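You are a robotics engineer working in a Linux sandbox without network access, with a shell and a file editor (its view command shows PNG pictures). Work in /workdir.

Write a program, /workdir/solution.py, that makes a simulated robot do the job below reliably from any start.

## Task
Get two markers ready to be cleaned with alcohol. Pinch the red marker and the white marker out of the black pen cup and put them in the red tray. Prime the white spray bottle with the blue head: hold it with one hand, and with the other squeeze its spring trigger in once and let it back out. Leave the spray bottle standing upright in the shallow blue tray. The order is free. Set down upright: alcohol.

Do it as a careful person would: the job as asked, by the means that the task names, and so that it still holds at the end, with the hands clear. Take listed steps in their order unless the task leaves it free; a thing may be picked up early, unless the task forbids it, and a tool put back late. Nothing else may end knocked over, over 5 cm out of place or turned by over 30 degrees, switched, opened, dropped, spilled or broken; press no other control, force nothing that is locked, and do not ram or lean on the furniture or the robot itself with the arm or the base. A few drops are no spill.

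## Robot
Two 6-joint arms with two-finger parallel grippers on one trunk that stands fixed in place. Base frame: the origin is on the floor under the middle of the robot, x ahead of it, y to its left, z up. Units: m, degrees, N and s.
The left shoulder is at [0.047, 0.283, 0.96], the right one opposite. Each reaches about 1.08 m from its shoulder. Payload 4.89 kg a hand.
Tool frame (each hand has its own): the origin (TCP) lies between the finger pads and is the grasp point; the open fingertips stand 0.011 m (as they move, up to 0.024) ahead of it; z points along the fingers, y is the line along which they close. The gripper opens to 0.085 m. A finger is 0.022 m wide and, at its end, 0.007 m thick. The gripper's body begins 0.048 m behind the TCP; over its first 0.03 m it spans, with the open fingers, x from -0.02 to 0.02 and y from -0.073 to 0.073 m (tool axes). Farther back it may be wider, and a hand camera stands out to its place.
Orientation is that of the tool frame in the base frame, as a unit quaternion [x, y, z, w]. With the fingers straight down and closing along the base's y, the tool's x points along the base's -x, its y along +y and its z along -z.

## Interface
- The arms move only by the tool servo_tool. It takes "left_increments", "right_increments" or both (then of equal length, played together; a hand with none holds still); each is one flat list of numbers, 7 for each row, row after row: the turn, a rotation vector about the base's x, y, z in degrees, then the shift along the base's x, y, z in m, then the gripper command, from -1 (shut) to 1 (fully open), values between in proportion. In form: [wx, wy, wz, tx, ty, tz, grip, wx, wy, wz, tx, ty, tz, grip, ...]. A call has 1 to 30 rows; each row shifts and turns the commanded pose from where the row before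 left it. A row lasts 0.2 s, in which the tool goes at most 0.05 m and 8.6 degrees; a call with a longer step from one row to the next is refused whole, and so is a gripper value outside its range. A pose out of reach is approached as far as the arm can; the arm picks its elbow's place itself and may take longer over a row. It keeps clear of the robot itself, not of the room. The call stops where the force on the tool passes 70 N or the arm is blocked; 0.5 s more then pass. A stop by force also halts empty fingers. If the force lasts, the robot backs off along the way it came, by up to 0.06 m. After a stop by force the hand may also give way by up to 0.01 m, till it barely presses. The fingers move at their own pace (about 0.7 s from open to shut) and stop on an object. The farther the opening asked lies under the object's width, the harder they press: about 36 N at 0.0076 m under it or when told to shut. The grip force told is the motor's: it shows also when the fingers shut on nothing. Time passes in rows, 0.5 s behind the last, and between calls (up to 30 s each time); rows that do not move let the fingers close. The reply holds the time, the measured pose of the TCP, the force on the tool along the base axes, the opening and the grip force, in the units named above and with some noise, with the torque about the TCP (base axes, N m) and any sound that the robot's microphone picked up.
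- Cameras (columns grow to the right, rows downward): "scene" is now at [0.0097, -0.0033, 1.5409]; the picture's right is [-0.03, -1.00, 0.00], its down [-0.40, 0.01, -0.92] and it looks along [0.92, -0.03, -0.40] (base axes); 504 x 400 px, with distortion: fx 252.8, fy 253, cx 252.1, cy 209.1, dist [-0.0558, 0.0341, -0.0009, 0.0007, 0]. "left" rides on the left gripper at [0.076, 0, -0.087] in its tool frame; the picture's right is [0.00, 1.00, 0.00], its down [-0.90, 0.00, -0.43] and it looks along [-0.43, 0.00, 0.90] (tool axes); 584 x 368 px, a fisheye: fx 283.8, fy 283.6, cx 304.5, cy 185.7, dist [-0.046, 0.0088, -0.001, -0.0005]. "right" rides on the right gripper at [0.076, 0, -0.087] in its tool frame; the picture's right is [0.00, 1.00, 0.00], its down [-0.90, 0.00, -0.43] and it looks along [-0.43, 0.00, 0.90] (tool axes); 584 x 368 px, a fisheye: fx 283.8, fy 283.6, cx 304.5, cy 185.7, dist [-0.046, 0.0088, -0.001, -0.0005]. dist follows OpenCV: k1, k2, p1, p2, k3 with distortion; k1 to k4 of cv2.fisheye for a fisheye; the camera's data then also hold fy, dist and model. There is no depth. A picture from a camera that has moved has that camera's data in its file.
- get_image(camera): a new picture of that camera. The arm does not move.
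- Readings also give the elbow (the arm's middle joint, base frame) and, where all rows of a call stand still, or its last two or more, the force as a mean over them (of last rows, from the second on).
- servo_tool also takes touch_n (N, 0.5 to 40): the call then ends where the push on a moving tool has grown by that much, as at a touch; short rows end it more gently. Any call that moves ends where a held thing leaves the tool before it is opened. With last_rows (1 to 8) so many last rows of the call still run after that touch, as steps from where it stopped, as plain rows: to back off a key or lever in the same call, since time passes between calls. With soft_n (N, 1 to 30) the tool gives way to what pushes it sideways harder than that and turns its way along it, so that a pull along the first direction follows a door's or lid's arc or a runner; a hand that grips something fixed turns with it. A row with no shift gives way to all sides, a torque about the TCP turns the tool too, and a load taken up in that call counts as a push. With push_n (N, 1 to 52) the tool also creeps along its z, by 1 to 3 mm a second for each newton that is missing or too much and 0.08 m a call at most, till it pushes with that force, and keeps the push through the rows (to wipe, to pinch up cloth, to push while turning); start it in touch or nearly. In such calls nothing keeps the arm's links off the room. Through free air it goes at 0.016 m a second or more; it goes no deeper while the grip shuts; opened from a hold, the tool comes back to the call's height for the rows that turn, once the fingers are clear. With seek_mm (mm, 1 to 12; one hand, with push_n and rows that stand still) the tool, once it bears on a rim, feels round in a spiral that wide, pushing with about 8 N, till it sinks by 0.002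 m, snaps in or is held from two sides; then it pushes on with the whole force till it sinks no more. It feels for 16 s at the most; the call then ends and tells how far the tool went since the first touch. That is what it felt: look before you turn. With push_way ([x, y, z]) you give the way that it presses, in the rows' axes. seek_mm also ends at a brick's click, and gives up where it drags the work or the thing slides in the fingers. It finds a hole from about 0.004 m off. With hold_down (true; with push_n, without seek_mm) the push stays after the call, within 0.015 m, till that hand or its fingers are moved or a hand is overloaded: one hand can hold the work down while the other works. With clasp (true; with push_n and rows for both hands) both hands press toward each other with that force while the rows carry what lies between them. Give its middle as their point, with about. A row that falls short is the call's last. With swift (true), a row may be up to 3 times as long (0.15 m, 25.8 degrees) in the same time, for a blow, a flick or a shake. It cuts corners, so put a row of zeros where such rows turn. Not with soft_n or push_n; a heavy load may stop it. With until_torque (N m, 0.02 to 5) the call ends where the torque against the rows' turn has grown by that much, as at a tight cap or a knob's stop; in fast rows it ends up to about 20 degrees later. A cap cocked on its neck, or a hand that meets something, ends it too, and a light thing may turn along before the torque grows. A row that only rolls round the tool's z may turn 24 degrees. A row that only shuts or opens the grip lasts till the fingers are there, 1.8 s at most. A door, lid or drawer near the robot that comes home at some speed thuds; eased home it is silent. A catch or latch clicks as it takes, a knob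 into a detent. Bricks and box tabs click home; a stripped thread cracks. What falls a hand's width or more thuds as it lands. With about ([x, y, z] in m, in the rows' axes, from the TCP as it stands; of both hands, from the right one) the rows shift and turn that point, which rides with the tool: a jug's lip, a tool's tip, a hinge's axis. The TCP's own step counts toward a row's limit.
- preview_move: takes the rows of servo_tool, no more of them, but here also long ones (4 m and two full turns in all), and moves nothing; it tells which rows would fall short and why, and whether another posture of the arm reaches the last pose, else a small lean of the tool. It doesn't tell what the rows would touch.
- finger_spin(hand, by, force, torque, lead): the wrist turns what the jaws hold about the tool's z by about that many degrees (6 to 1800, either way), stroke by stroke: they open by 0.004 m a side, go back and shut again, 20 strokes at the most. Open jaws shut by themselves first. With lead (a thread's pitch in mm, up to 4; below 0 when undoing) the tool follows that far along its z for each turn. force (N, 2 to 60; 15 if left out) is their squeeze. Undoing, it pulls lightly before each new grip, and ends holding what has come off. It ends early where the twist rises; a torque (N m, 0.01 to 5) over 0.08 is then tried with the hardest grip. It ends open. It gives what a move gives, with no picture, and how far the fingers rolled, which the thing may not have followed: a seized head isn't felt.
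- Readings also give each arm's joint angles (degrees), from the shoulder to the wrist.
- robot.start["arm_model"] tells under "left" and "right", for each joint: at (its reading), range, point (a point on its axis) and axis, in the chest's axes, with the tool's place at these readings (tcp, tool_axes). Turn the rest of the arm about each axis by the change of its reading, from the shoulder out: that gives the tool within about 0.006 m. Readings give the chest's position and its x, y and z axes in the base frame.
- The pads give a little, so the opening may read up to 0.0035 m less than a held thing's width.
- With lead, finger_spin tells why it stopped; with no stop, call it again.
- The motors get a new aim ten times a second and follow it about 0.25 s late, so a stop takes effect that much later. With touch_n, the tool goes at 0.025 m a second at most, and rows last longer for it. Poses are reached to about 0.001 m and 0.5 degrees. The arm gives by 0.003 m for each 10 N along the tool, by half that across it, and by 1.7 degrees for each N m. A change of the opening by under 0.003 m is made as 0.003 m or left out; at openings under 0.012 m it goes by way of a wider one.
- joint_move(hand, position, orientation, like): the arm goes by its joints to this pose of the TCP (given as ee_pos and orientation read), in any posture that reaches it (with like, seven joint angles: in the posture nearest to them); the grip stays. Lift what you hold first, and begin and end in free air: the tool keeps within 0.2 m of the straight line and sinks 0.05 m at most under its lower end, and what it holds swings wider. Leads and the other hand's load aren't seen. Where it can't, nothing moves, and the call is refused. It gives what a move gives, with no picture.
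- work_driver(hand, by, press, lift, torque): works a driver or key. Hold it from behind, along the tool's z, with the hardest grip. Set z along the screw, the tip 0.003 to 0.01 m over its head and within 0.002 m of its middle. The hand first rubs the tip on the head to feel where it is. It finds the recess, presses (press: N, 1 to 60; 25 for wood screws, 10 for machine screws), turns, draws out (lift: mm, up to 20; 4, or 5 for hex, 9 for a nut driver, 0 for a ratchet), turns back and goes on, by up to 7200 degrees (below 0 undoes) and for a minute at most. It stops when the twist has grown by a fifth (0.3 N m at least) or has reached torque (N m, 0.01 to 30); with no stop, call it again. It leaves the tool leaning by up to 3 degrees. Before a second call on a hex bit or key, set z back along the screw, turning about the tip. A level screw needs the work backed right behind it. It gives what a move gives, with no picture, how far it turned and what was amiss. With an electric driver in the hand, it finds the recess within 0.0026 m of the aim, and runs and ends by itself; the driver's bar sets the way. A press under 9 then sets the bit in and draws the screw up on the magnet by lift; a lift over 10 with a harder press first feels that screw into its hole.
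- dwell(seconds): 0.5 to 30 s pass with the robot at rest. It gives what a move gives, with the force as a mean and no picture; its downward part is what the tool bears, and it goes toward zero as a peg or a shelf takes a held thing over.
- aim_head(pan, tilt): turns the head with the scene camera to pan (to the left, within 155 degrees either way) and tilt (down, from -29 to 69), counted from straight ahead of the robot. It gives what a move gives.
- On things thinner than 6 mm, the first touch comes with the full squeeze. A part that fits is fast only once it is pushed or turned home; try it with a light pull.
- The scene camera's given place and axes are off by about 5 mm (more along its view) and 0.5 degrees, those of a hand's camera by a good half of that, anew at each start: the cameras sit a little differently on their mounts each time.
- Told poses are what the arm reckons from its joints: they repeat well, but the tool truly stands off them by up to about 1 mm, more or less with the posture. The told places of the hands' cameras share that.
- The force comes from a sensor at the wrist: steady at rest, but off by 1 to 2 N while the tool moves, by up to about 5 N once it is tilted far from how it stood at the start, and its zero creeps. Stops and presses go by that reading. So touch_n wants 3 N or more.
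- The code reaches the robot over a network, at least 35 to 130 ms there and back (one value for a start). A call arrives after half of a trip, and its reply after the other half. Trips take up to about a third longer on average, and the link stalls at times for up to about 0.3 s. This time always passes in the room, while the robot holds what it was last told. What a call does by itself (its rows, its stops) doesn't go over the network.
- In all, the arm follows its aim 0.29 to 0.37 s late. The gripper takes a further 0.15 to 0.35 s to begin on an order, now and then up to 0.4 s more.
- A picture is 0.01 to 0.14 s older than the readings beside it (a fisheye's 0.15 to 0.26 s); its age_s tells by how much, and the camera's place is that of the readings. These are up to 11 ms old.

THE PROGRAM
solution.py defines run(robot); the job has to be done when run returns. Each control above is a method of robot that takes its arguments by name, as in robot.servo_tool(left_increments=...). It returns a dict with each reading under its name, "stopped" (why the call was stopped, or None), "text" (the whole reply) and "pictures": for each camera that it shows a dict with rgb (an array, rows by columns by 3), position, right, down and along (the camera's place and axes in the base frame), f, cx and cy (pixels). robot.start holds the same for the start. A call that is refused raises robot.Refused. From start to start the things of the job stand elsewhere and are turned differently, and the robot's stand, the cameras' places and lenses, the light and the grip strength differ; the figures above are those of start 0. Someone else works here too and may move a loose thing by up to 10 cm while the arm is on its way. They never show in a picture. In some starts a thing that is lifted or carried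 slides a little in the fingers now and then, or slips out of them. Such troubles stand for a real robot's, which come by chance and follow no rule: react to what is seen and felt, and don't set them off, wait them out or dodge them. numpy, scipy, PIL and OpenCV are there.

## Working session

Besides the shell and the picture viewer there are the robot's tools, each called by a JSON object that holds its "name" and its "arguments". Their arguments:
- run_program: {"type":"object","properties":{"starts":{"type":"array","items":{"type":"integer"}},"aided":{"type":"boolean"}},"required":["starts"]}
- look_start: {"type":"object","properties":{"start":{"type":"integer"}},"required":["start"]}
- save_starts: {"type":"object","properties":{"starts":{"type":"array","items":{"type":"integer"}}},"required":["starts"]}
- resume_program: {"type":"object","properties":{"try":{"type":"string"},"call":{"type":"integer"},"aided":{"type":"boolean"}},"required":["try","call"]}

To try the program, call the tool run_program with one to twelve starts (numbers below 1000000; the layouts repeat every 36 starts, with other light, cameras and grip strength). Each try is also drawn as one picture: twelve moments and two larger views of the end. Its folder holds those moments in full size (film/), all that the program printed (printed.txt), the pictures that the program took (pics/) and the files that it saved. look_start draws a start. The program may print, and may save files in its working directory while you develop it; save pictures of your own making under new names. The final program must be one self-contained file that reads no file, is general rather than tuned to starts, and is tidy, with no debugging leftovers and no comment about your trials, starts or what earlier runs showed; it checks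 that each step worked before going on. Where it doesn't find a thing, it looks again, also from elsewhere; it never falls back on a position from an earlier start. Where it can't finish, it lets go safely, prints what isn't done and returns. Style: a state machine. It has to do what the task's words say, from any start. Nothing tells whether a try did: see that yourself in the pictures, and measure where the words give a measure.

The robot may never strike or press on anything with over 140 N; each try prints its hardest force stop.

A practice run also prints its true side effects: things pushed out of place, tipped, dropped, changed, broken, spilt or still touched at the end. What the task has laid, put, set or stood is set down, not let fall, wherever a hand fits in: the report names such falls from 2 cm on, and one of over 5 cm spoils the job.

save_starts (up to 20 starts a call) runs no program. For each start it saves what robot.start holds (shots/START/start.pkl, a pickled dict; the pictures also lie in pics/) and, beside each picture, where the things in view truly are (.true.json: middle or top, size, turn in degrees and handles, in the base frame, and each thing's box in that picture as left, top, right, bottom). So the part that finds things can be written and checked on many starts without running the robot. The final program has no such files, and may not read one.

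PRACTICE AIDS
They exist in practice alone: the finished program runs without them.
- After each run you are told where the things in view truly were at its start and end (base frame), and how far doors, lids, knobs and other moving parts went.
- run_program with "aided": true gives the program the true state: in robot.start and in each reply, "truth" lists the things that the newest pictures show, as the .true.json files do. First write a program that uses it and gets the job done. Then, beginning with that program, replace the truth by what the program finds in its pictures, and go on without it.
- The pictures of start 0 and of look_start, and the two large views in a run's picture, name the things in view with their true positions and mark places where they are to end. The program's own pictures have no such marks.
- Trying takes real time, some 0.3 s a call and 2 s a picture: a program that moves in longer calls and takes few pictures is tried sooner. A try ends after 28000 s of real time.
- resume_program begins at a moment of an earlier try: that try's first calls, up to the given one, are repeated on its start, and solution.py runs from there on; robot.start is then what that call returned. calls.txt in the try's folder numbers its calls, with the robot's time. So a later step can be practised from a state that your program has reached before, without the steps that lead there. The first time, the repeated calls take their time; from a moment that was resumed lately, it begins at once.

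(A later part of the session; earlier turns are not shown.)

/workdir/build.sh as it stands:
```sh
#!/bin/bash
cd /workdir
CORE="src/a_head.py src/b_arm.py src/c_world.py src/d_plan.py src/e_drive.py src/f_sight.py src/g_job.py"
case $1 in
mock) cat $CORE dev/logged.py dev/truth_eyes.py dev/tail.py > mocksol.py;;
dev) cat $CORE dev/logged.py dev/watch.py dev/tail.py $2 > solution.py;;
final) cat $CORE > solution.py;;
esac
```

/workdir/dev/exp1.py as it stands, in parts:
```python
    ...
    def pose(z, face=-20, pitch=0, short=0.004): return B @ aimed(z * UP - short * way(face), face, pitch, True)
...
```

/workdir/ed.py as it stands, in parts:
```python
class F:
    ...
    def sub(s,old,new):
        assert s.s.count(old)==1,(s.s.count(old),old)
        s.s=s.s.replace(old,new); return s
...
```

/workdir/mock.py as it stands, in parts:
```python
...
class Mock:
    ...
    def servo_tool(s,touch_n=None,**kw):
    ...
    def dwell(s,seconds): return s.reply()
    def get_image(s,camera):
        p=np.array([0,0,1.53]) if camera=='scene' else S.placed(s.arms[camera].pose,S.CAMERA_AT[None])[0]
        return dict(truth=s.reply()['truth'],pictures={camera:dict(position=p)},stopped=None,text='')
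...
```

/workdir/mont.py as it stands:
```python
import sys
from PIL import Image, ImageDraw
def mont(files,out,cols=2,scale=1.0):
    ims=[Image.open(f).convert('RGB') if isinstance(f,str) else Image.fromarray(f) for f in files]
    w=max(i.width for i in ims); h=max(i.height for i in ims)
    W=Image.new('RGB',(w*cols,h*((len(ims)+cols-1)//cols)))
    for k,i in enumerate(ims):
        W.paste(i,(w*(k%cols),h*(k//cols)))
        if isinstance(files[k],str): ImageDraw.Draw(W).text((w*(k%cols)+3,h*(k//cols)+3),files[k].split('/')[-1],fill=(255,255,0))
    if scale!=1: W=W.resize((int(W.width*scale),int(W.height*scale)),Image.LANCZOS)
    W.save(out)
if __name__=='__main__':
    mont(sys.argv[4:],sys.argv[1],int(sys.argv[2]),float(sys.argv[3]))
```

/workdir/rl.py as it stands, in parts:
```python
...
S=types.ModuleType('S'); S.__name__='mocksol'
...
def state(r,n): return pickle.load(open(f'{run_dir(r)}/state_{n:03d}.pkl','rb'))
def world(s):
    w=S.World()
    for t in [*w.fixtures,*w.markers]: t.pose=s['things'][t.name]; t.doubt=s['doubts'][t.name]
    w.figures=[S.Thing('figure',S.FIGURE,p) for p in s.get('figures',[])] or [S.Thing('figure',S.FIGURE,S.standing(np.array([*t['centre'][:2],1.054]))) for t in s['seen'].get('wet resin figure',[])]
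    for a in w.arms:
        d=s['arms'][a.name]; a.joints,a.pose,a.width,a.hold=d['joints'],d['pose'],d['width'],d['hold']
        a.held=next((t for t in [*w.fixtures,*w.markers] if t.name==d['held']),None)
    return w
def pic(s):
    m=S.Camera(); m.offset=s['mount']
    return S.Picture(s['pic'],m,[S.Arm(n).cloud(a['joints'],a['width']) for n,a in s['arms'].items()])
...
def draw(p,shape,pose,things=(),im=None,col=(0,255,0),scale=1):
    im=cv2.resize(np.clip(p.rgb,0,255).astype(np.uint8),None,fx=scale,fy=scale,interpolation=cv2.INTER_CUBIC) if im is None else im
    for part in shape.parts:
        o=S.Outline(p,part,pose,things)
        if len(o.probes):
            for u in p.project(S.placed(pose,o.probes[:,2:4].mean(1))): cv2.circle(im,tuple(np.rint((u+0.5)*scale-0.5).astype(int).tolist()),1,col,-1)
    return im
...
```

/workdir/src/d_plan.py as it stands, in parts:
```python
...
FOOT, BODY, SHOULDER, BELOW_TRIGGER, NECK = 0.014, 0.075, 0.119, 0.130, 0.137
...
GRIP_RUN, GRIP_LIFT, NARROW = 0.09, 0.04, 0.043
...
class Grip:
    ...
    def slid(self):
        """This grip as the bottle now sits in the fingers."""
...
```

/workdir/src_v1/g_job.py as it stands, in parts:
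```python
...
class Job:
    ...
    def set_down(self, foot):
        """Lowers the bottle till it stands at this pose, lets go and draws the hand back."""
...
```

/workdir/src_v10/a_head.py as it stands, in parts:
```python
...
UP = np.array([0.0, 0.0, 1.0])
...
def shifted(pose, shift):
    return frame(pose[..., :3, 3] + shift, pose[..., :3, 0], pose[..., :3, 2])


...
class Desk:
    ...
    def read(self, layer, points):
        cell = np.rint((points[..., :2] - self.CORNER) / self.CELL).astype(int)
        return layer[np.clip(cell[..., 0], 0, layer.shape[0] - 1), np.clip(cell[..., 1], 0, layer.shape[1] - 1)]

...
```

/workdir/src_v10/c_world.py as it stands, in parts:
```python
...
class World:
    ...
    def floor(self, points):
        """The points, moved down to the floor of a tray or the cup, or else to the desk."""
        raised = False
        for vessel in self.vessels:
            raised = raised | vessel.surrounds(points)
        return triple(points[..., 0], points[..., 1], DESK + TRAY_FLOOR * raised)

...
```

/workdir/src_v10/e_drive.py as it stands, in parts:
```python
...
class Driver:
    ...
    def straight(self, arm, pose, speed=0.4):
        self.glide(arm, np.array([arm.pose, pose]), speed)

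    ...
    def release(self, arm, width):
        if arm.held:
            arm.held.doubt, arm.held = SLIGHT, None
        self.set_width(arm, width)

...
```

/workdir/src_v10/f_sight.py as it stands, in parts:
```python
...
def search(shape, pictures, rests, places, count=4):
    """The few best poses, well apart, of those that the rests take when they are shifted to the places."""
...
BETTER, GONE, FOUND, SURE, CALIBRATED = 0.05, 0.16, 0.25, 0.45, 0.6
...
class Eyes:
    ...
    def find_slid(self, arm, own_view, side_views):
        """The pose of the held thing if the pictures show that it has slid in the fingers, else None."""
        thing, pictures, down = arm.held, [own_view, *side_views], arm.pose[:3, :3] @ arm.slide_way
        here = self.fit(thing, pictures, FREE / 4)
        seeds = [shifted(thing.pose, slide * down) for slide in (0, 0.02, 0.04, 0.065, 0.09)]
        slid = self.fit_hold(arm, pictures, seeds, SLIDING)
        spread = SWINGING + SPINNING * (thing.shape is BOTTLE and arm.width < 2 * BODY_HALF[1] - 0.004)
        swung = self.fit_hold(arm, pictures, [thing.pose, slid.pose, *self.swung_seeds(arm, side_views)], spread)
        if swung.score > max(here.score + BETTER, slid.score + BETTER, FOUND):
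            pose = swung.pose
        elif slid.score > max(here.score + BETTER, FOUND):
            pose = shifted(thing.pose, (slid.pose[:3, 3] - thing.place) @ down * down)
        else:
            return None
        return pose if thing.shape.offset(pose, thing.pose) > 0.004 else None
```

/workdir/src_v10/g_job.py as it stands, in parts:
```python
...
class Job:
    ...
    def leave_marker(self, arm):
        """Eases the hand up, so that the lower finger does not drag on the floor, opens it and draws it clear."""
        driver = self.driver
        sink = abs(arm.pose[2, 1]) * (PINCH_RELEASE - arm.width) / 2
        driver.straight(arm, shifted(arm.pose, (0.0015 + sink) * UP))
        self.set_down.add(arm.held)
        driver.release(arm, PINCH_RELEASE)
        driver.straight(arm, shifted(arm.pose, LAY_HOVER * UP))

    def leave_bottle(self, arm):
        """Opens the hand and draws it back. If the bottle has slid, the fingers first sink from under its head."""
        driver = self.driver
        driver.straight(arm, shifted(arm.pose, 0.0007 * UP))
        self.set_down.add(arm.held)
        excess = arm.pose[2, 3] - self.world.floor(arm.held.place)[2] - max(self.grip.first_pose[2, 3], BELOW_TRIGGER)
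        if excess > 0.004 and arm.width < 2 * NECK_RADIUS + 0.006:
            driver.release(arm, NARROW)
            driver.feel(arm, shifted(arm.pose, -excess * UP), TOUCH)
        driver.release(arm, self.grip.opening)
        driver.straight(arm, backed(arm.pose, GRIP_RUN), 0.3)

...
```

```bash
cd /workdir && cat rl.py | head -60; ls runs/051_start171 | head -30; ls runs/051_start171/pics | sed -n 1,40p | tr '\n' ' '
```

```text
"""replay lab for the dev build's state files"""
import glob, pickle, re, types, numpy as np, cv2
from mont import mont
S=types.ModuleType('S'); S.__name__='mocksol'
exec(compile(''.join(open(f'/workdir/{f}.py').read() for f in ['src/a_head','src/b_arm','src/c_world','src/d_plan','src/e_drive','src/f_sight','dev/logged']),'S','exec'),S.__dict__)
np.set_printoptions(precision=3,suppress=True,linewidth=200)
def run_dir(r): return glob.glob(f'/workdir/runs/{r}')[0]
def state(r,n): return pickle.load(open(f'{run_dir(r)}/state_{n:03d}.pkl','rb'))
def world(s):
    w=S.World()
    for t in [*w.fixtures,*w.markers]: t.pose=s['things'][t.name]; t.doubt=s['doubts'][t.name]
    w.figures=[S.Thing('figure',S.FIGURE,p) for p in s.get('figures',[])] or [S.Thing('figure',S.FIGURE,S.standing(np.array([*t['centre'][:2],1.054]))) for t in s['seen'].get('wet resin figure',[])]
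    for a in w.arms:
        d=s['arms'][a.name]; a.joints,a.pose,a.width,a.hold=d['joints'],d['pose'],d['width'],d['hold']
        a.held=next((t for t in [*w.fixtures,*w.markers] if t.name==d['held']),None)
    return w
def pic(s):
    m=S.Camera(); m.offset=s['mount']
    return S.Picture(s['pic'],m,[S.Arm(n).cloud(a['joints'],a['width']) for n,a in s['arms'].items()])
def eyes(w): return S.Eyes(None,w)
def draw(p,shape,pose,things=(),im=None,col=(0,255,0),scale=1):
    im=cv2.resize(np.clip(p.rgb,0,255).astype(np.uint8),None,fx=scale,fy=scale,interpolation=cv2.INTER_CUBIC) if im is None else im
    for part in shape.parts:
        o=S.Outline(p,part,pose,things)
        if len(o.probes):
            for u in p.project(S.placed(pose,o.probes[:,2:4].mean(1))): cv2.circle(im,tuple(np.rint((u+0.5)*scale-0.5).astype(int).tolist()),1,col,-1)
    return im
def crop(p,shape,pose,things=(),size=400,extra=(),zoom=1.4):
    uv=p.project(S.placed(pose,shape.corners)); uv=uv[uv[:,0]!=-9]; c=(uv.max(0)+uv.min(0))/2; h=max((uv.max(0)-uv.min(0)).max()/2*zoom,20)
    sc=size/2/h; im=draw(p,shape,pose,things,scale=sc)
    for sh,po,col in extra: draw(p,sh,po,things,im,col,sc)
    return cv2.getRectSubPix(im,(size,size),tuple(((c+0.5)*sc).tolist()))
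def raw(s): return np.asarray(s['pic']['rgb'],np.uint8)
calls.txt
desk.npz
film
film.png
log.txt
pics
printed.txt
solution.py
state_004.pkl
state_006.pkl
state_008.pkl
state_010.pkl
state_013.pkl
state_017.pkl
state_020.pkl
state_022.pkl
state_024.pkl
state_027.pkl
state_029.pkl
state_031.pkl
state_033.pkl
state_035.pkl
state_037.pkl
state_039.pkl
state_044.pkl
state_045.pkl
state_050.pkl
state_052.pkl
state_053.pkl
state_065.pkl
000_left.json 000_left.png 000_right.json 000_right.png 000_scene.json 000_scene.png 005_scene.json 005_scene.png 007_scene.json 007_scene.png 009_scene.json 009_scene.png 012_right.json 012_right.png 016_right.json 016_right.png 021_right.json 021_right.png 025_left.json 025_left.png 028_left.json 028_left.png 030_left.json 030_left.png 035_right.json 035_right.png 037_right.json 037_right.png 040_right.json 040_right.png 042_right.json 042_right.png 045_right.json 045_right.png 047_right.json 047_right.png 050_right.json 050_right.png 057_left.json 057_left.png 
```

```bash
cd /workdir && cat > t.py <<'E'
from rl import *
r='051_start171'
s1,s2=state(r,52),state(r,53)
w=world(s2); p1,p2=pic(s1),pic(s2)
print(s2.keys())
ims=[draw(p,S.BOTTLE,w.bottle.pose,(),scale=1.3) for p in (p1,p2)]
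cv2.imwrite('v.png',np.hstack(ims)[:,:,::-1])
E
python3 t.py
```

```text
dict_keys(['n', 'camera', 'truth', 'pic', 'seen', 'mount', 'figures', 'arms', 'things', 'doubts'])
```

View /workdir/v.png

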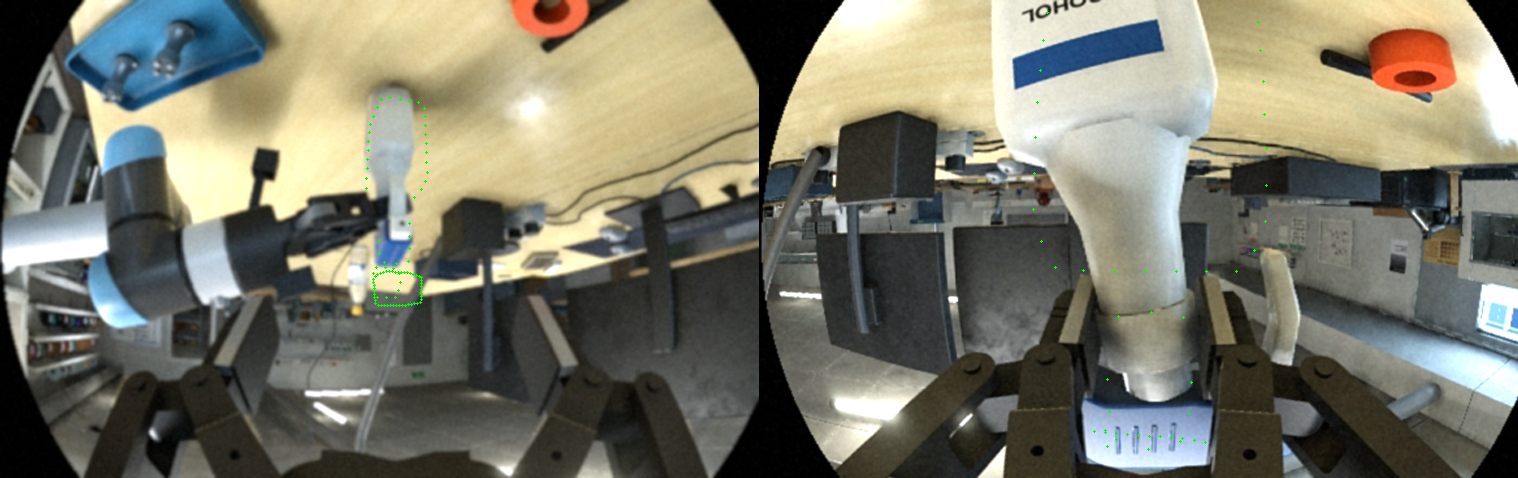

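```bash
cd /workdir && sed -n 140,290p src/d_plan.py; grep -n "def sag" -A10 src/b_arm.py; grep -n "BOTTLE\b\|BODY_HALF\|NECK_RADIUS\|TRIGGER" src/a_head.py | head -20
```

```text
GRIP_RUN, GRIP_LIFT, NARROW = 0.09, 0.04, 0.043
KNUCKLE_DEPTH, KNUCKLE_HALF = 0.031, 0.0195
TRAY_HOVER = FIGURE_HEIGHT + BOTTLE_SAG + 0.003
TRIGGER_MIDDLE, TRIGGER_HEIGHT, TRIGGER_RUN, HAND_GAP = 0.015, 0.147, 0.10, 0.015
REGRIP_COST = 3.0
LEVEL_ROLL = 100.0  # A hand rolled farther points back at the robot and cannot carry a load level from there.


class Grip:
    """A way to hold the bottle by its body, shoulder or neck. Face 0 is from behind, 180 from the nozzle's side.

    Some cannot stand the bottle; they serve to fetch one that lies too far off.
    """

    def __init__(self, arm, height, face, short, flipped, pitch, camera_up=None):
        self.arm, self.flipped, self.fetches = arm, flipped, camera_up is not None
        if height == BODY:
            room = KNUCKLE_DEPTH * np.cos(np.radians(pitch)) - KNUCKLE_HALF * np.sin(np.radians(abs(pitch)))
            short = max(short, BODY_HALF[face % 180 != 0] - room)
        camera_up = camera_up if self.fetches else flipped
        rise = 0.016 * np.sin(np.radians(pitch)) * (height == SHOULDER)  # This keeps the fingertips above the body.
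        self.pose = self.first_pose = aimed((height + rise) * UP - short * way(face), face, pitch, camera_up)
        self.width = {SHOULDER: 0.042, NECK: 2 * NECK_RADIUS}.get(height, 2 * BODY_HALF[face % 180 == 0])
        self.frees_trigger = height == BODY and face % 180 == 0 and flipped and pitch <= 10 and self.leaves_room()
        self.opening = next((width for width in (OPEN, NARROW) if width > self.width and self.fits(width)), None)
        self.cost = {FOOT: 1.0, BODY: 0.0, SHOULDER: 2.0, NECK: 1.0}[height]
        self.cost += 0.3 * (face % 180 != 0) + 0.1 * (face == 180) + 0.6 * (not flipped) + abs(pitch) / 100
        self.cost += 50 * max(short - 0.008, 0) + 2.5 * (self.opening == NARROW) + REGRIP_COST * self.fetches

    def fits(self, opening):
        """Whether the hand comes in this far open and shuts without meeting the trigger or the head."""
        bottle, top = (Thing("", Shape(prisms), np.eye(4)) for prisms in (BOTTLE.prisms, BOTTLE.prisms[2:]))
        stages = [(backed(self.pose, back), opening) for back in (0, 0.02, 0.04)]
        for pose, width in stages + [(self.pose, (opening + self.width) / 2), (self.pose, self.width)]:
            hand = hand_balls(width)
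            centres = placed(pose, hand[:, :3])
            if min(np.min((bottle.distance(centres) - hand[:, 3])[PAD_BALLS:]) + 0.003,
                   np.min(top.distance(centres) - hand[:, 3])) < 0.003:
                return False
        return True

    def leaves_room(self):
        """Whether the other hand fits in at the trigger."""
        own, other = hand_balls(self.width), hand_balls(OPEN)
        gaps = Cloud(placed(self.pose, own[:, :3]), own[:, 3]).distance(placed(trigger_pose(90, 0), other[:, :3]))
        return np.min(gaps - other[:, 3]) > HAND_GAP + 0.002

    def slid(self):
        """This grip as the bottle now sits in the fingers."""
        grip = copy.copy(self)
        grip.pose = np.linalg.inv(self.arm.hold)
        distance, angle = apart(grip.pose, self.first_pose)
        grip.frees_trigger = self.frees_trigger and distance < 0.012 and angle < 10 and grip.leaves_room()
        return grip


def usable_grips(world, *tables):
    rows = [row for table in tables for row in itertools.product(*table)]
    return [grip for *kind, style in rows for arm in world.arms if (grip := Grip(arm, *kind, *style)).opening]


def standing_grips(world):
    body = [BODY], FACES, (0.008, 0.018), [(True, 0), (True, 10), (True, 18), (False, 28), (False, 38)]
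    neck = ([NECK], range(0, 360, 15), [0.006, 0.012],
            [(True, 0), (True, 12), (True, 24), (False, 14), (False, 24), (False, 32)])
    shoulder = [SHOULDER], range(75, 286, 15), [0.014], [(True, 0), (True, 8), (False, 20)]
    return usable_grips(world, body, neck, shoulder)


def fetching_grips(world):
    both = (False, True)
    body = [BODY], FACES, [0.008], itertools.product([False], np.linspace(-52.5, 52.5, 15), both)
    foot = [FOOT], FACES, [0.010], itertools.product(both, np.linspace(-72, -30, 7), both)
    neck = [NECK], range(0, 360, 10), [0.006], itertools.product([False], (-30, -15, 0), both)
    return usable_grips(world, body, foot, neck)


def grip_cost(world, grip, feet, lift=GRIP_LIFT, margin=0.004, rough=False):
    """What it costs to take or leave the bottle with this grip at each of these poses; inf where it cannot be done."""
    arm, poses = grip.arm, feet @ grip.pose
    stages = [poses, backed(poses, GRIP_RUN), shifted(poses, lift * UP)]
    joints = [arm.inverse(stage, grip.flipped) for stage in stages]
    carries = (np.abs(joints[0][:, 5]) < LEVEL_ROLL) | (feet[:, 2, 2] < 0.9)
    cost = np.where(carries, sum(strain(rows) for rows in joints) / 2, np.inf)
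    if rough:
        return cost
    joints.append(arm.inverse(shifted(poses, (stages[1] - poses)[..., :3, 3] / 2), grip.flipped))
    gap = np.full(len(poses), FAR)
    for rows in joints:
        rows[~np.isfinite(cost) | (gap < margin)] = np.nan
        gap = np.minimum(gap, world.clearance(arm, rows, grip.opening, without=[world.bottle]))
    return np.where(gap > margin, cost + 2 * shortfall(gap, 0.015), np.inf)


def tray_spots(world):
    """For each yaw, the pose in the blue tray that leaves the bottle the widest gap to figures and walls."""
    tray = world.blue_tray
    xs, ys = combinations(np.arange(-0.09, 0.091, 0.001), np.arange(-0.044, 0.045, 0.002))
    middles, poses, gaps = triple(xs, ys, TRAY_FLOOR), [], []
    figures = [tray.local(figure.place) for figure in world.figures]
    for yaw in np.arange(0, 180, 7.5):
        turn = standing(np.zeros(3), yaw)
        outline = placed(turn, ring(BODY_HALF, BODY_CORNER, 0))[::2]
        gap = -rim_distance(middles[:, None] + outline, BLUE_HALF, TRAY_CORNER).max(axis=1) - TRAY_WALL - 0.001
        walls = gap
        for figure in figures:
            seen_from_bottle = (figure - middles) @ turn[:3, :3]
            gap = np.minimum(gap, rim_distance(seen_from_bottle, BODY_HALF, BODY_CORNER) - FIGURE_RADIUS)
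        best = np.argmax(gap + 0.02 * walls)
        poses += [tray.pose @ standing(middles[best], yaw + half) for half in (0, 180)]
        gaps += [gap[best]] * 2
    return np.array(poses), np.array(gaps)


def plan_stand(world, grip, spots):
    """The cost and the bottle's pose for the best place in the blue tray that this grip reaches."""
    poses, gaps = spots
    usable = gaps > 0.002
    if not usable.any():
        return np.inf, None
    cost = grip_cost(world, grip, poses[usable], TRAY_HOVER, 0.002) + 14 * shortfall(gaps[usable], 0.008)
    return cost.min(), poses[usable][cost.argmin()]


def free_feet(world, held, step, radius=0.055):
    """Poses on bare desk, well away from its edge and from other things, and how crowded they are."""
    points = Desk.POINTS[::step, ::step].reshape(-1, 3)
    room = np.minimum(world.desk.read(world.desk.room, points), -world.desk.read(world.desk.beyond, points) - 0.02)
    for thing in world.things([held]):
        gap = thing.distance(points + (thing.middle[2] - DESK) * UP)
        if thing.shape.prisms[0].wall:
            gap = rim_distance(thing.local(points), *thing.shape.prisms[0][:2]) - thing.doubt
        room = np.minimum(room, gap)
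    keep = (room > radius) & (np.linalg.norm(points[:, :2], axis=1) < 1.1)
    index, yaw = combinations(np.flatnonzero(keep), np.arange(0, 360, 15.0))
    return standing(points[index], yaw), shortfall(room[index], radius + 0.065) + world.whim(len(index)) / 2


def trigger_pose(side, pitch):
    """Where, in the bottle's frame, the fingers span the trigger and the back of the collar."""
    return aimed(triple(TRIGGER_MIDDLE, 0, TRIGGER_HEIGHT) - 0.004 * way(side, pitch), side, pitch, camera_up=True)


def plan_priming(world, grip):
    """Yields, best first, a pose for the bottle low over the desk, and the other hand's pose in the bottle's frame."""
    holder, presser = grip.arm, world.other(grip.arm)
    feet, crowding = free_feet(world, world.bottle, 3)
    options = []
    for lift, side, pitch in itertools.product((GRIP_LIFT, 0.07, 0.11), (90, -90), (0, 10)):
        raised, reach = shifted(feet, lift * UP), trigger_pose(side, pitch)
        joints = [holder.inverse(raised @ np.linalg.inv(holder.hold), True), presser.inverse(raised @ reach, True),
95:    def sag(self):
96-        """How far the load may slide down in the fingers unnoticed; it is carried that much higher over things."""
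97-        return BOTTLE_SAG if self.held and self.held.shape is BOTTLE else MARKER_SAG
98-
99-    def chain(self, joints):
100-        """The tool pose, and the links as (from, to, radius, number of balls), for rows of joint angles."""
101-        swing, lean, bend, tip, side, roll = np.moveaxis(np.asarray(joints, float), -1, 0)
102-        across = way(90 - swing)
103-        upper, fore, link, down = (way(-swing, angle) for angle in
104-                                   (lean - 90, lean + bend - 90, lean + bend - tip, lean + bend - tip + 90))
105-        side, roll = np.radians(side)[..., None], np.radians(roll)[..., None]
176:BOTTLE_HALF, BODY_HALF, BODY_CORNER, NECK_RADIUS = 0.106, (0.033, 0.025), 0.007, 0.015
190:BOTTLE = Shape([Prism(BODY_HALF, BODY_CORNER, 0, 0.103), rod(NECK_RADIUS, 0.1, 0.18),
196:                Part("white", boxed(BODY_HALF, BODY_CORNER, (0.003, 0), (0, 0.005), (0, 0.09), (0.006, 0.102)), 32),
197:                Part("white", turned((NECK_RADIUS, 0.124), (NECK_RADIUS, 0.167)), 12)],
202:BOTTLE_LYING = [frame(triple(0, 0, BODY_HALF[1]), way(side), way(0)) for side in (90, -90)]
203:BOTTLE_LYING += [frame(triple(0, 0, BODY_HALF[0]), way(0, side - rise), way(0, -rise))
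```

```bash
cd /workdir && grep -H "\* hold" runs/*/log.txt | python3 -c "
import sys,re
rows=[]
for l in sys.stdin:
    m=re.search(r'runs/(\S+?)/.*hold (.*?) here ([-\d.]+) slid ([-\d.]+) swung ([-\d.]+).*?\] (\w+ \w+) .*off (\d+)',l)
    if m: rows.append((m[1],m[2],float(m[3]),float(m[4]),float(m[5]),m[6],int(m[7])))
print(len(rows))
for r in rows:
    if r[2]<0.2: print(r)
"
```

```text
465
('013_start66', 'slide 15', 0.17, 0.43, 0.43, 'spray bottle', 2)
('013_start66', 'slide 15', 0.14, 0.43, 0.43, 'spray bottle', 2)
('013_start68', 'slide 0', 0.1, 0.13, 0.18, 'spray bottle', 37)
('014_start68', 'slide 0', 0.02, 0.13, 0.18, 'spray bottle', 108)
('014_start68', 'slide 88', 0.03, 0.13, 0.28, 'spray bottle', 67)
('014_start68', 'slide 88', 0.01, 0.12, 0.26, 'spray bottle', 66)
('014_start68', 'slide 24', 0.13, 0.56, 0.56, 'spray bottle', 2)
('014_start68', 'slide 24', 0.12, 0.61, 0.61, 'spray bottle', 2)
('015_start70', 'slide 37', 0.12, 0.66, 0.66, 'spray bottle', 5)
('015_start70', 'slide 33', 0.09, 0.64, 0.65, 'spray bottle', 2)
('015_start74', 'slide 43', 0.11, 0.44, 0.52, 'spray bottle', 5)
('015_start74', 'slide 43', 0.07, 0.44, 0.46, 'spray bottle', 13)
('015_start74', 'slide 26', 0.11, 0.4, 0.52, 'spray bottle', 11)
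('015_start74', 'slide 26', 0.18, 0.42, 0.5, 'spray bottle', 9)
('017_start84', 'slide 40', 0.09, 0.34, 0.35, 'spray bottle', 3)
('017_start84', 'slide 39', 0.07, 0.4, 0.4, 'spray bottle', 3)
('019_start94', 'slide 36', 0.05, 0.38, 0.39, 'spray bottle', 6)
('019_start94', 'slide 36', 0.03, 0.43, 0.43, 'spray bottle', 6)
('019_start94', 'slide 76', 0.04, 0.17, 0.49, 'spray bottle', 11)
('019_start94', 'slide 75', 0.04, 0.16, 0.46, 'spray bottle', 8)
('019_start94', 'slide 19', 0.15, 0.42, 0.43, 'spray bottle', 6)
('019_start94', 'slide 21', 0.12, 0.44, 0.47, 'spray bottle', 6)
('024_start92', 'slide 27', 0.11, 0.43, 0.43, 'spray bottle', 2)
('024_start92', 'slide 26', 0.08, 0.49, 0.49, 'spray bottle', 2)
('024_start95', 'slide 31', 0.14, 0.5, 0.5, 'spray bottle', 4)
('024_start95', 'slide 31', 0.13, 0.49, 0.49, 'spray bottle', 5)
('024_start97', 'slide 64', 0.11, 0.18, 0.6, 'spray bottle', 3)
('024_start97', 'slide 63', 0.05, 0.2, 0.61, 'spray bottle', 3)
('034_start101', 'slide 42', 0.08, 0.43, 0.48, 'spray bottle', 7)
('034_start101', 'slide 43', 0.08, 0.45, 0.51, 'spray bottle', 4)
('034_start1019', 'slide 33', 0.13, 0.37, 0.51, 'spray bottle', 5)
('034_start1019', 'slide 33', 0.16, 0.45, 0.55, 'spray bottle', 5)
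('034_start1019', 'slide 18', 0.18, 0.52, 0.52, 'spray bottle', 3)
('034_start1019', 'slide 18', 0.19, 0.54, 0.54, 'spray bottle', 2)
('042_start1005', 'slide 27', 0.19, 0.53, 0.54, 'spray bottle', 4)
('042_start1005', 'slide 27', 0.17, 0.56, 0.57, 'spray bottle', 4)
('042_start1006', 'slide 82', 0.05, 0.16, 0.38, 'spray bottle', 20)
('042_start1006', 'slide 78', 0.06, 0.17, 0.38, 'spray bottle', 15)
('042_start1010', 'slide 36', 0.15, 0.49, 0.52, 'spray bottle', 3)
('042_start1010', 'slide 36', 0.1, 0.5, 0.52, 'spray bottle', 2)
('050_start174', 'slide 43', 0.11, 0.5, 0.51, 'spray bottle', 3)
('050_start174', 'slide 43', 0.06, 0.55, 0.55, 'spray bottle', 3)
('050_start174', 'slide 26', 0.13, 0.33, 0.45, 'spray bottle', 4)
('050_start174', 'slide 26', 0.13, 0.34, 0.46, 'spray bottle', 4)
('050_start66', 'slide 108', 0.06, 0.36, 0.51, 'spray bottle', 12)
('050_start66', 'slide 105', 0.04, 0.39, 0.52, 'spray bottle', 6)
('050_start66', 'slide 40', 0.02, 0.39, 0.43, 'spray bottle', 12)
('050_start66', 'slide 40', 0.0, 0.42, 0.46, 'spray bottle', 12)
('050_start66', 'slide 28', 0.07, 0.43, 0.49, 'spray bottle', 4)
('050_start66', 'slide 27', 0.04, 0.41, 0.49, 'spray bottle', 4)
('051_start171', 'slide 0', 0.07, 0.24, 0.25, 'spray bottle', 53)
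('051_start174', 'slide 42', 0.09, 0.45, 0.45, 'spray bottle', 8)
('051_start174', 'slide 42', 0.09, 0.49, 0.51, 'spray bottle', 9)
```

```bash
cd /workdir && grep -n "BELOW_TRIGGER\|^FOOT\|SHOULDER, \|, SHOULDER" src/*.py | head; sed -n 186,200p src/a_head.py; sed -n 60,72p runs/051_start171/calls.txt | cut -c1-150
```

```text
src/d_plan.py:138:FOOT, BODY, SHOULDER, BELOW_TRIGGER, NECK = 0.014, 0.075, 0.119, 0.130, 0.137
src/d_plan.py:165:        self.cost = {FOOT: 1.0, BODY: 0.0, SHOULDER: 2.0, NECK: 1.0}[height]
src/g_job.py:255:        excess = arm.pose[2, 3] - self.world.floor(arm.held.place)[2] - max(self.grip.first_pose[2, 3], BELOW_TRIGGER)
                Part("grey", turned((0.0135, 0.035), (0.0135, 0.048)), 16)])
TRUNK = Shape([Prism((0.14, 0.14), 0.08, 0, 1.65)])
# The bottle's x runs toward the nozzle.
NOZZLE = Shape([Prism((0.0055, 0.009), 0.002, 0.192, 0.210, 0.0535)])
BOTTLE = Shape([Prism(BODY_HALF, BODY_CORNER, 0, 0.103), rod(NECK_RADIUS, 0.1, 0.18),
                Prism((0.050, 0.012), 0.002, 0.179, 0.212, 0.009), Prism((0.011, 0.012), 0.002, 0.168, 0.18, -0.029),
                Prism((0.006, 0.007), 0.002, 0.142, 0.186, 0.041)],
               [Part("blue", slab([(-0.033, 0.200), (-0.024, 0.209), (0.042, 0.212), (0.045, 0.209), (0.045, 0.190),
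                                   (0.012, 0.181), (-0.017, 0.179), (-0.038, 0.179)], 0.012), 48),
                Part("blue", slab([(-0.040, 0.170), (-0.037, 0.168), (-0.017, 0.179), (-0.033, 0.200)], 0.012), 12),
                Part("white", boxed(BODY_HALF, BODY_CORNER, (0.003, 0), (0, 0.005), (0, 0.09), (0.006, 0.102)), 32),
                Part("white", turned((NECK_RADIUS, 0.124), (NECK_RADIUS, 0.167)), 12)],
               np.vstack([balls([-0.022, 0, 0.022], [-0.014, 0.014], [0.012, 0.04, 0.065, 0.09], 0.013),
                          balls([0], [0], [0.125, 0.155], 0.018), balls([0.041], [0], [0.15, 0.17], 0.008),
                          balls([-0.022, 0, 0.022, 0.042], [0], [0.196], 0.018)]), [NOZZLE])
60 161.1 s servo_tool
61 163.8 s servo_tool
62 167.0 s servo_tool
63 172.6 s servo_tool
64 173.7 s aim_head
65 173.7 s get_image
66 182.5 s servo_tool
67 182.5 s get_image
68 186.7 s servo_tool
69 186.7 s get_image
70 188.6 s servo_tool
71 194.3 s servo_tool
72 194.3 s get_image
```

```bash
cd /workdir && cp solution.py keep_solution.py && cat > solution.py <<'E'
def run(robot):
    robot.get_image(camera="right")
    for g in (0.2, 0.4, 0.7, 1.0):
        r = robot.servo_tool(right_increments=[0, 0, 0, 0, 0, 0, g] * 5)
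        print(g, r["right_grip_width"], r["right_wrist_force"])
        robot.get_image(camera="right")
    robot.get_image(camera="scene")
E
```

```text
(no output)
```

{"name": "resume_program", "arguments": {"try": "051_start171", "call": 60, "aided": true}}

```text
start 171: the program ran to its end; ended at 170 s after 10 calls; force stops 0; side effects: solvent trigger is still touched; picture: runs/052_start171/film.png
truly, at the start (base frame, m): alcohol sprayer middle [0.994, -0.221, 1.156], turned -72.0 degrees; alcohol sprayer trigger middle [0.985, -0.193, 1.217], turned to -0.0 degrees (shut 0.0, open 20.0); drip tray top [0.675, -0.125, 1.054], turned 42.0 degrees; marker pen middle [0.824, 0.13, 1.129], turned 0.0 degrees; red tray middle [0.61, 0.336, 1.067], turned 51.0 degrees; marker pen middle [0.803, 0.142, 1.129], turned 0.0 degrees; wet resin figure middle [0.631, -0.165, 1.08], turned -138.0 degrees; drip tray middle [0.675, -0.125, 1.062], turned 42.0 degrees; wet resin figure middle [0.705, -0.098, 1.08], turned -138.0 degrees
truly, at the end (base frame, m): alcohol sprayer middle [0.623, 0.07, 1.157], turned -29.0 degrees; alcohol sprayer trigger middle [0.599, 0.083, 1.219], turned to -0.0 degrees (shut 0.0, open 20.0); drip tray top [0.675, -0.125, 1.054], turned 42.0 degrees; marker pen middle [0.824, 0.13, 1.129], turned 0.0 degrees; red tray middle [0.61, 0.336, 1.067], turned 51.0 degrees; marker pen middle [0.803, 0.142, 1.129], turned 0.0 degrees; pen cup middle [0.81, 0.13, 1.097], turned 0.0 degrees; wet resin figure middle [0.705, -0.098, 1.08], turned -138.0 degrees; drip tray middle [0.675, -0.125, 1.062], turned 42.0 degrees; wet resin figure middle [0.631, -0.165, 1.08], turned -138.0 degrees; tape roll middle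 [1.0, 0.1, 1.062], turned 0.0 degrees; marker pen middle [1.05, 0.125, 1.057], turned 0.0 degrees
truly, parts that move: alcohol sprayer trigger turns from 0 (shut) to 20 (open) degrees: -0 at the start, -0 to -0 on the way, -0 at the end
0.2 0.0515 [2.2, 0.4, 1.3]
0.4 0.0595 [2.5, 0.2, 0.2]
0.7 0.0725 [2.6, 0.0, -0.7]
1.0 0.0853 [2.6, 0.3, -0.3]
```

```bash
cd /workdir && cp keep_solution.py solution.py && ls runs/052_start171/pics | grep png | tail -8; python3 mont.py v.png 3 0.9 $(ls runs/052_start171/pics/*_right.png | tail -5) $(ls runs/052_start171/pics/*_scene.png | tail -1)
```

```text
080_right.png
083_right.png
085_right.png
087_right.png
089_right.png
090_scene.png
```

View /workdir/v.png

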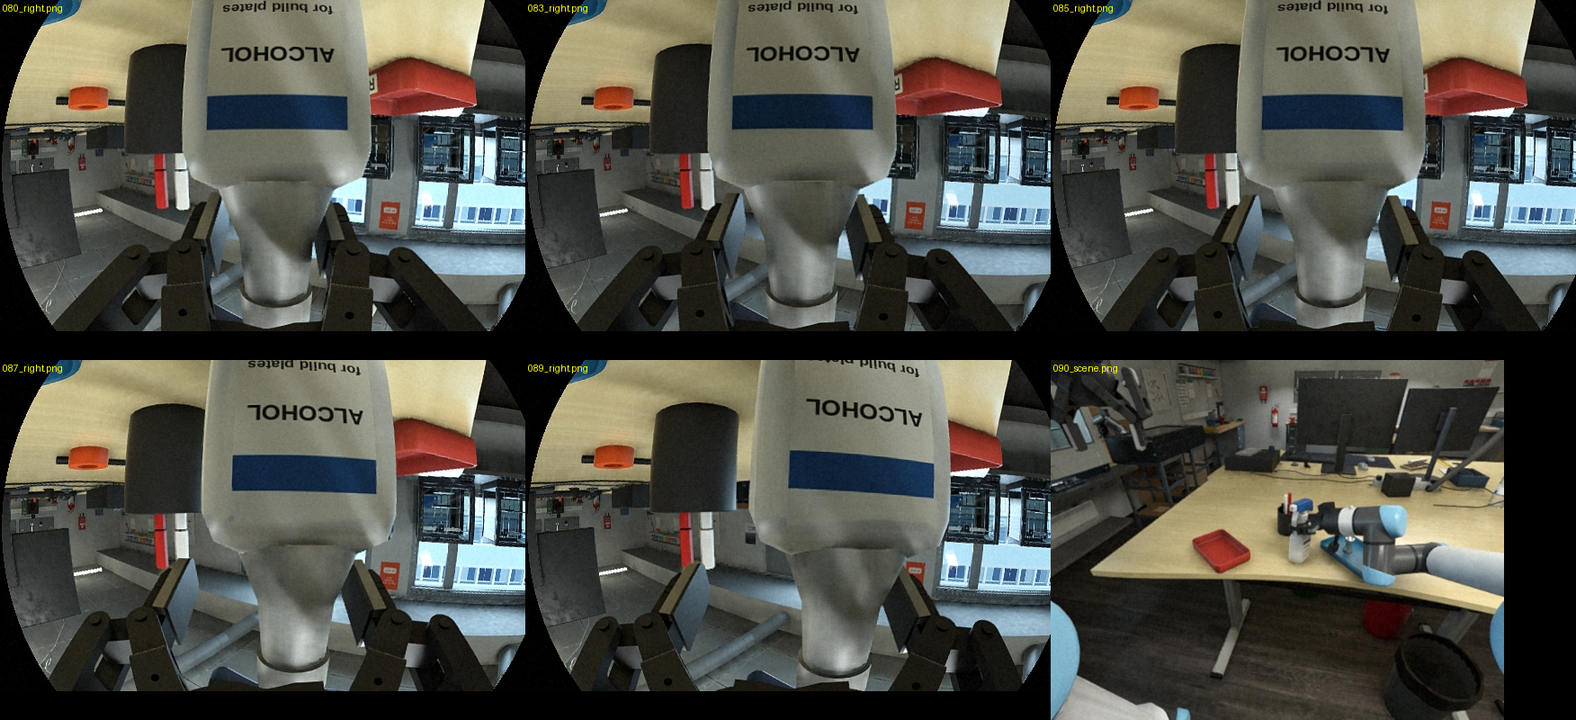

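```bash
cd /workdir && cat > solution.py <<'E'
import numpy as np
from scipy.spatial.transform import Rotation
def run(robot):
    z = Rotation.from_quat(robot.start["right_orientation"]).as_matrix()[:, 2]
    g = 2 * 0.043 / 0.085 - 1
    r = robot.servo_tool(right_increments=[0, 0, 0, *(-0.009 * z).tolist(), g] * 10)
    print(r["right_grip_width"], r["right_wrist_force"])
    robot.dwell(seconds=2)
    robot.get_image(camera="right")
E
```

```text
(no output)
```

{"name": "resume_program", "arguments": {"try": "051_start171", "call": 60, "aided": true}}

```text
start 171: the program ran to its end; ended at 166 s after 3 calls; force stops 0; side effects: none; picture: runs/053_start171/film.png
truly, at the start (base frame, m): alcohol sprayer middle [0.994, -0.221, 1.156], turned -72.0 degrees; alcohol sprayer trigger middle [0.985, -0.193, 1.217], turned to -0.0 degrees (shut 0.0, open 20.0); drip tray top [0.675, -0.125, 1.054], turned 42.0 degrees; marker pen middle [0.824, 0.13, 1.129], turned 0.0 degrees; red tray middle [0.61, 0.336, 1.067], turned 51.0 degrees; marker pen middle [0.803, 0.142, 1.129], turned 0.0 degrees; wet resin figure middle [0.631, -0.165, 1.08], turned -138.0 degrees; drip tray middle [0.675, -0.125, 1.062], turned 42.0 degrees; wet resin figure middle [0.705, -0.098, 1.08], turned -138.0 degrees
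truly, at the end (base frame, m): alcohol sprayer middle [0.64, 0.067, 1.156], turned -30.0 degrees; alcohol sprayer trigger middle [0.614, 0.082, 1.217], turned to -0.0 degrees (shut 0.0, open 20.0); drip tray top [0.675, -0.125, 1.054], turned 42.0 degrees; marker pen middle [0.824, 0.13, 1.129], turned 0.0 degrees; red tray middle [0.61, 0.336, 1.067], turned 51.0 degrees; marker pen middle [0.803, 0.142, 1.129], turned 0.0 degrees; wet resin figure middle [0.705, -0.098, 1.08], turned -138.0 degrees; drip tray middle [0.675, -0.125, 1.062], turned 42.0 degrees; wet resin figure middle [0.631, -0.165, 1.08], turned -138.0 degrees; pen cup middle [0.81, 0.13, 1.097], turned 0.0 degrees; tape roll middle [1.0, 0.1, 1.062], turned 0.0 degrees
truly, parts that move: alcohol sprayer trigger turns from 0 (shut) to 20 (open) degrees: -0 at the start, -0 to -0 on the way, -0 at the end
0.0428 [2.8, 0.6, 0.9]
```

```bash
cd /workdir && python3 - <<'E'
from ed import F
with F('src/g_job.py') as f:
    f.sub('''        driver = self.driver
        driver.straight(arm, shifted(arm.pose, 0.0007 * UP))
        self.set_down.add(arm.held)
        excess = arm.pose[2, 3] - self.world.floor(arm.held.place)[2] - max(self.grip.first_pose[2, 3], BELOW_TRIGGER)
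''','''        driver, bottle, opening = self.driver, arm.held, self.grip.opening
        driver.straight(arm, shifted(arm.pose, 0.0007 * UP))
        self.set_down.add(bottle)
        excess = arm.pose[2, 3] - self.world.floor(bottle.place)[2] - max(self.grip.first_pose[2, 3], BELOW_TRIGGER)
''')
    f.sub('''        driver.release(arm, self.grip.opening)
''','''            if abs(arm.pose[:3, 1] @ bottle.pose[:3, 0]) > 0.6:  # Opened wider, a finger would push the trigger.
                opening = NARROW
        driver.release(arm, opening)
''')
with F('src/f_sight.py') as f:
    f.sub("slid.score + BETTER, FOUND):","slid.score + BETTER, GONE):")
    f.sub("elif slid.score > max(here.score + BETTER, FOUND):","elif slid.score > max(here.score + BETTER, GONE):")
E
grep -n "FOUND" dev/*.py | head; sed -n 250,266p src/g_job.py; ./build.sh mock; bash all.sh >/dev/null; bash show.sh | grep -c OK
```

```text
    def leave_bottle(self, arm):
        """Opens the hand and draws it back. If the bottle has slid, the fingers first sink from under its head."""
        driver, bottle, opening = self.driver, arm.held, self.grip.opening
        driver.straight(arm, shifted(arm.pose, 0.0007 * UP))
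        self.set_down.add(bottle)
        excess = arm.pose[2, 3] - self.world.floor(bottle.place)[2] - max(self.grip.first_pose[2, 3], BELOW_TRIGGER)
        if excess > 0.004 and arm.width < 2 * NECK_RADIUS + 0.006:
            driver.release(arm, NARROW)
            driver.feel(arm, shifted(arm.pose, -excess * UP), TOUCH)
            if abs(arm.pose[:3, 1] @ bottle.pose[:3, 0]) > 0.6:  # Opened wider, a finger would push the trigger.
                opening = NARROW
        driver.release(arm, opening)
        driver.straight(arm, backed(arm.pose, GRIP_RUN), 0.3)

    def put_aside(self):
        """Puts the held thing on bare desk, where it can be taken anew; or else the bottle back where it was."""
        world, arm = self.world, self.holder
36
```

```bash
cd /workdir && ./build.sh final && awk 'length>120' solution.py | wc -l && python3 -c "import ast;ast.parse(open('solution.py').read())" && rm -rf src_v11 && cp -r src src_v11 && cp solution.py final_v11.py && wc -l solution.py
```

```text
0
1934 solution.py
```

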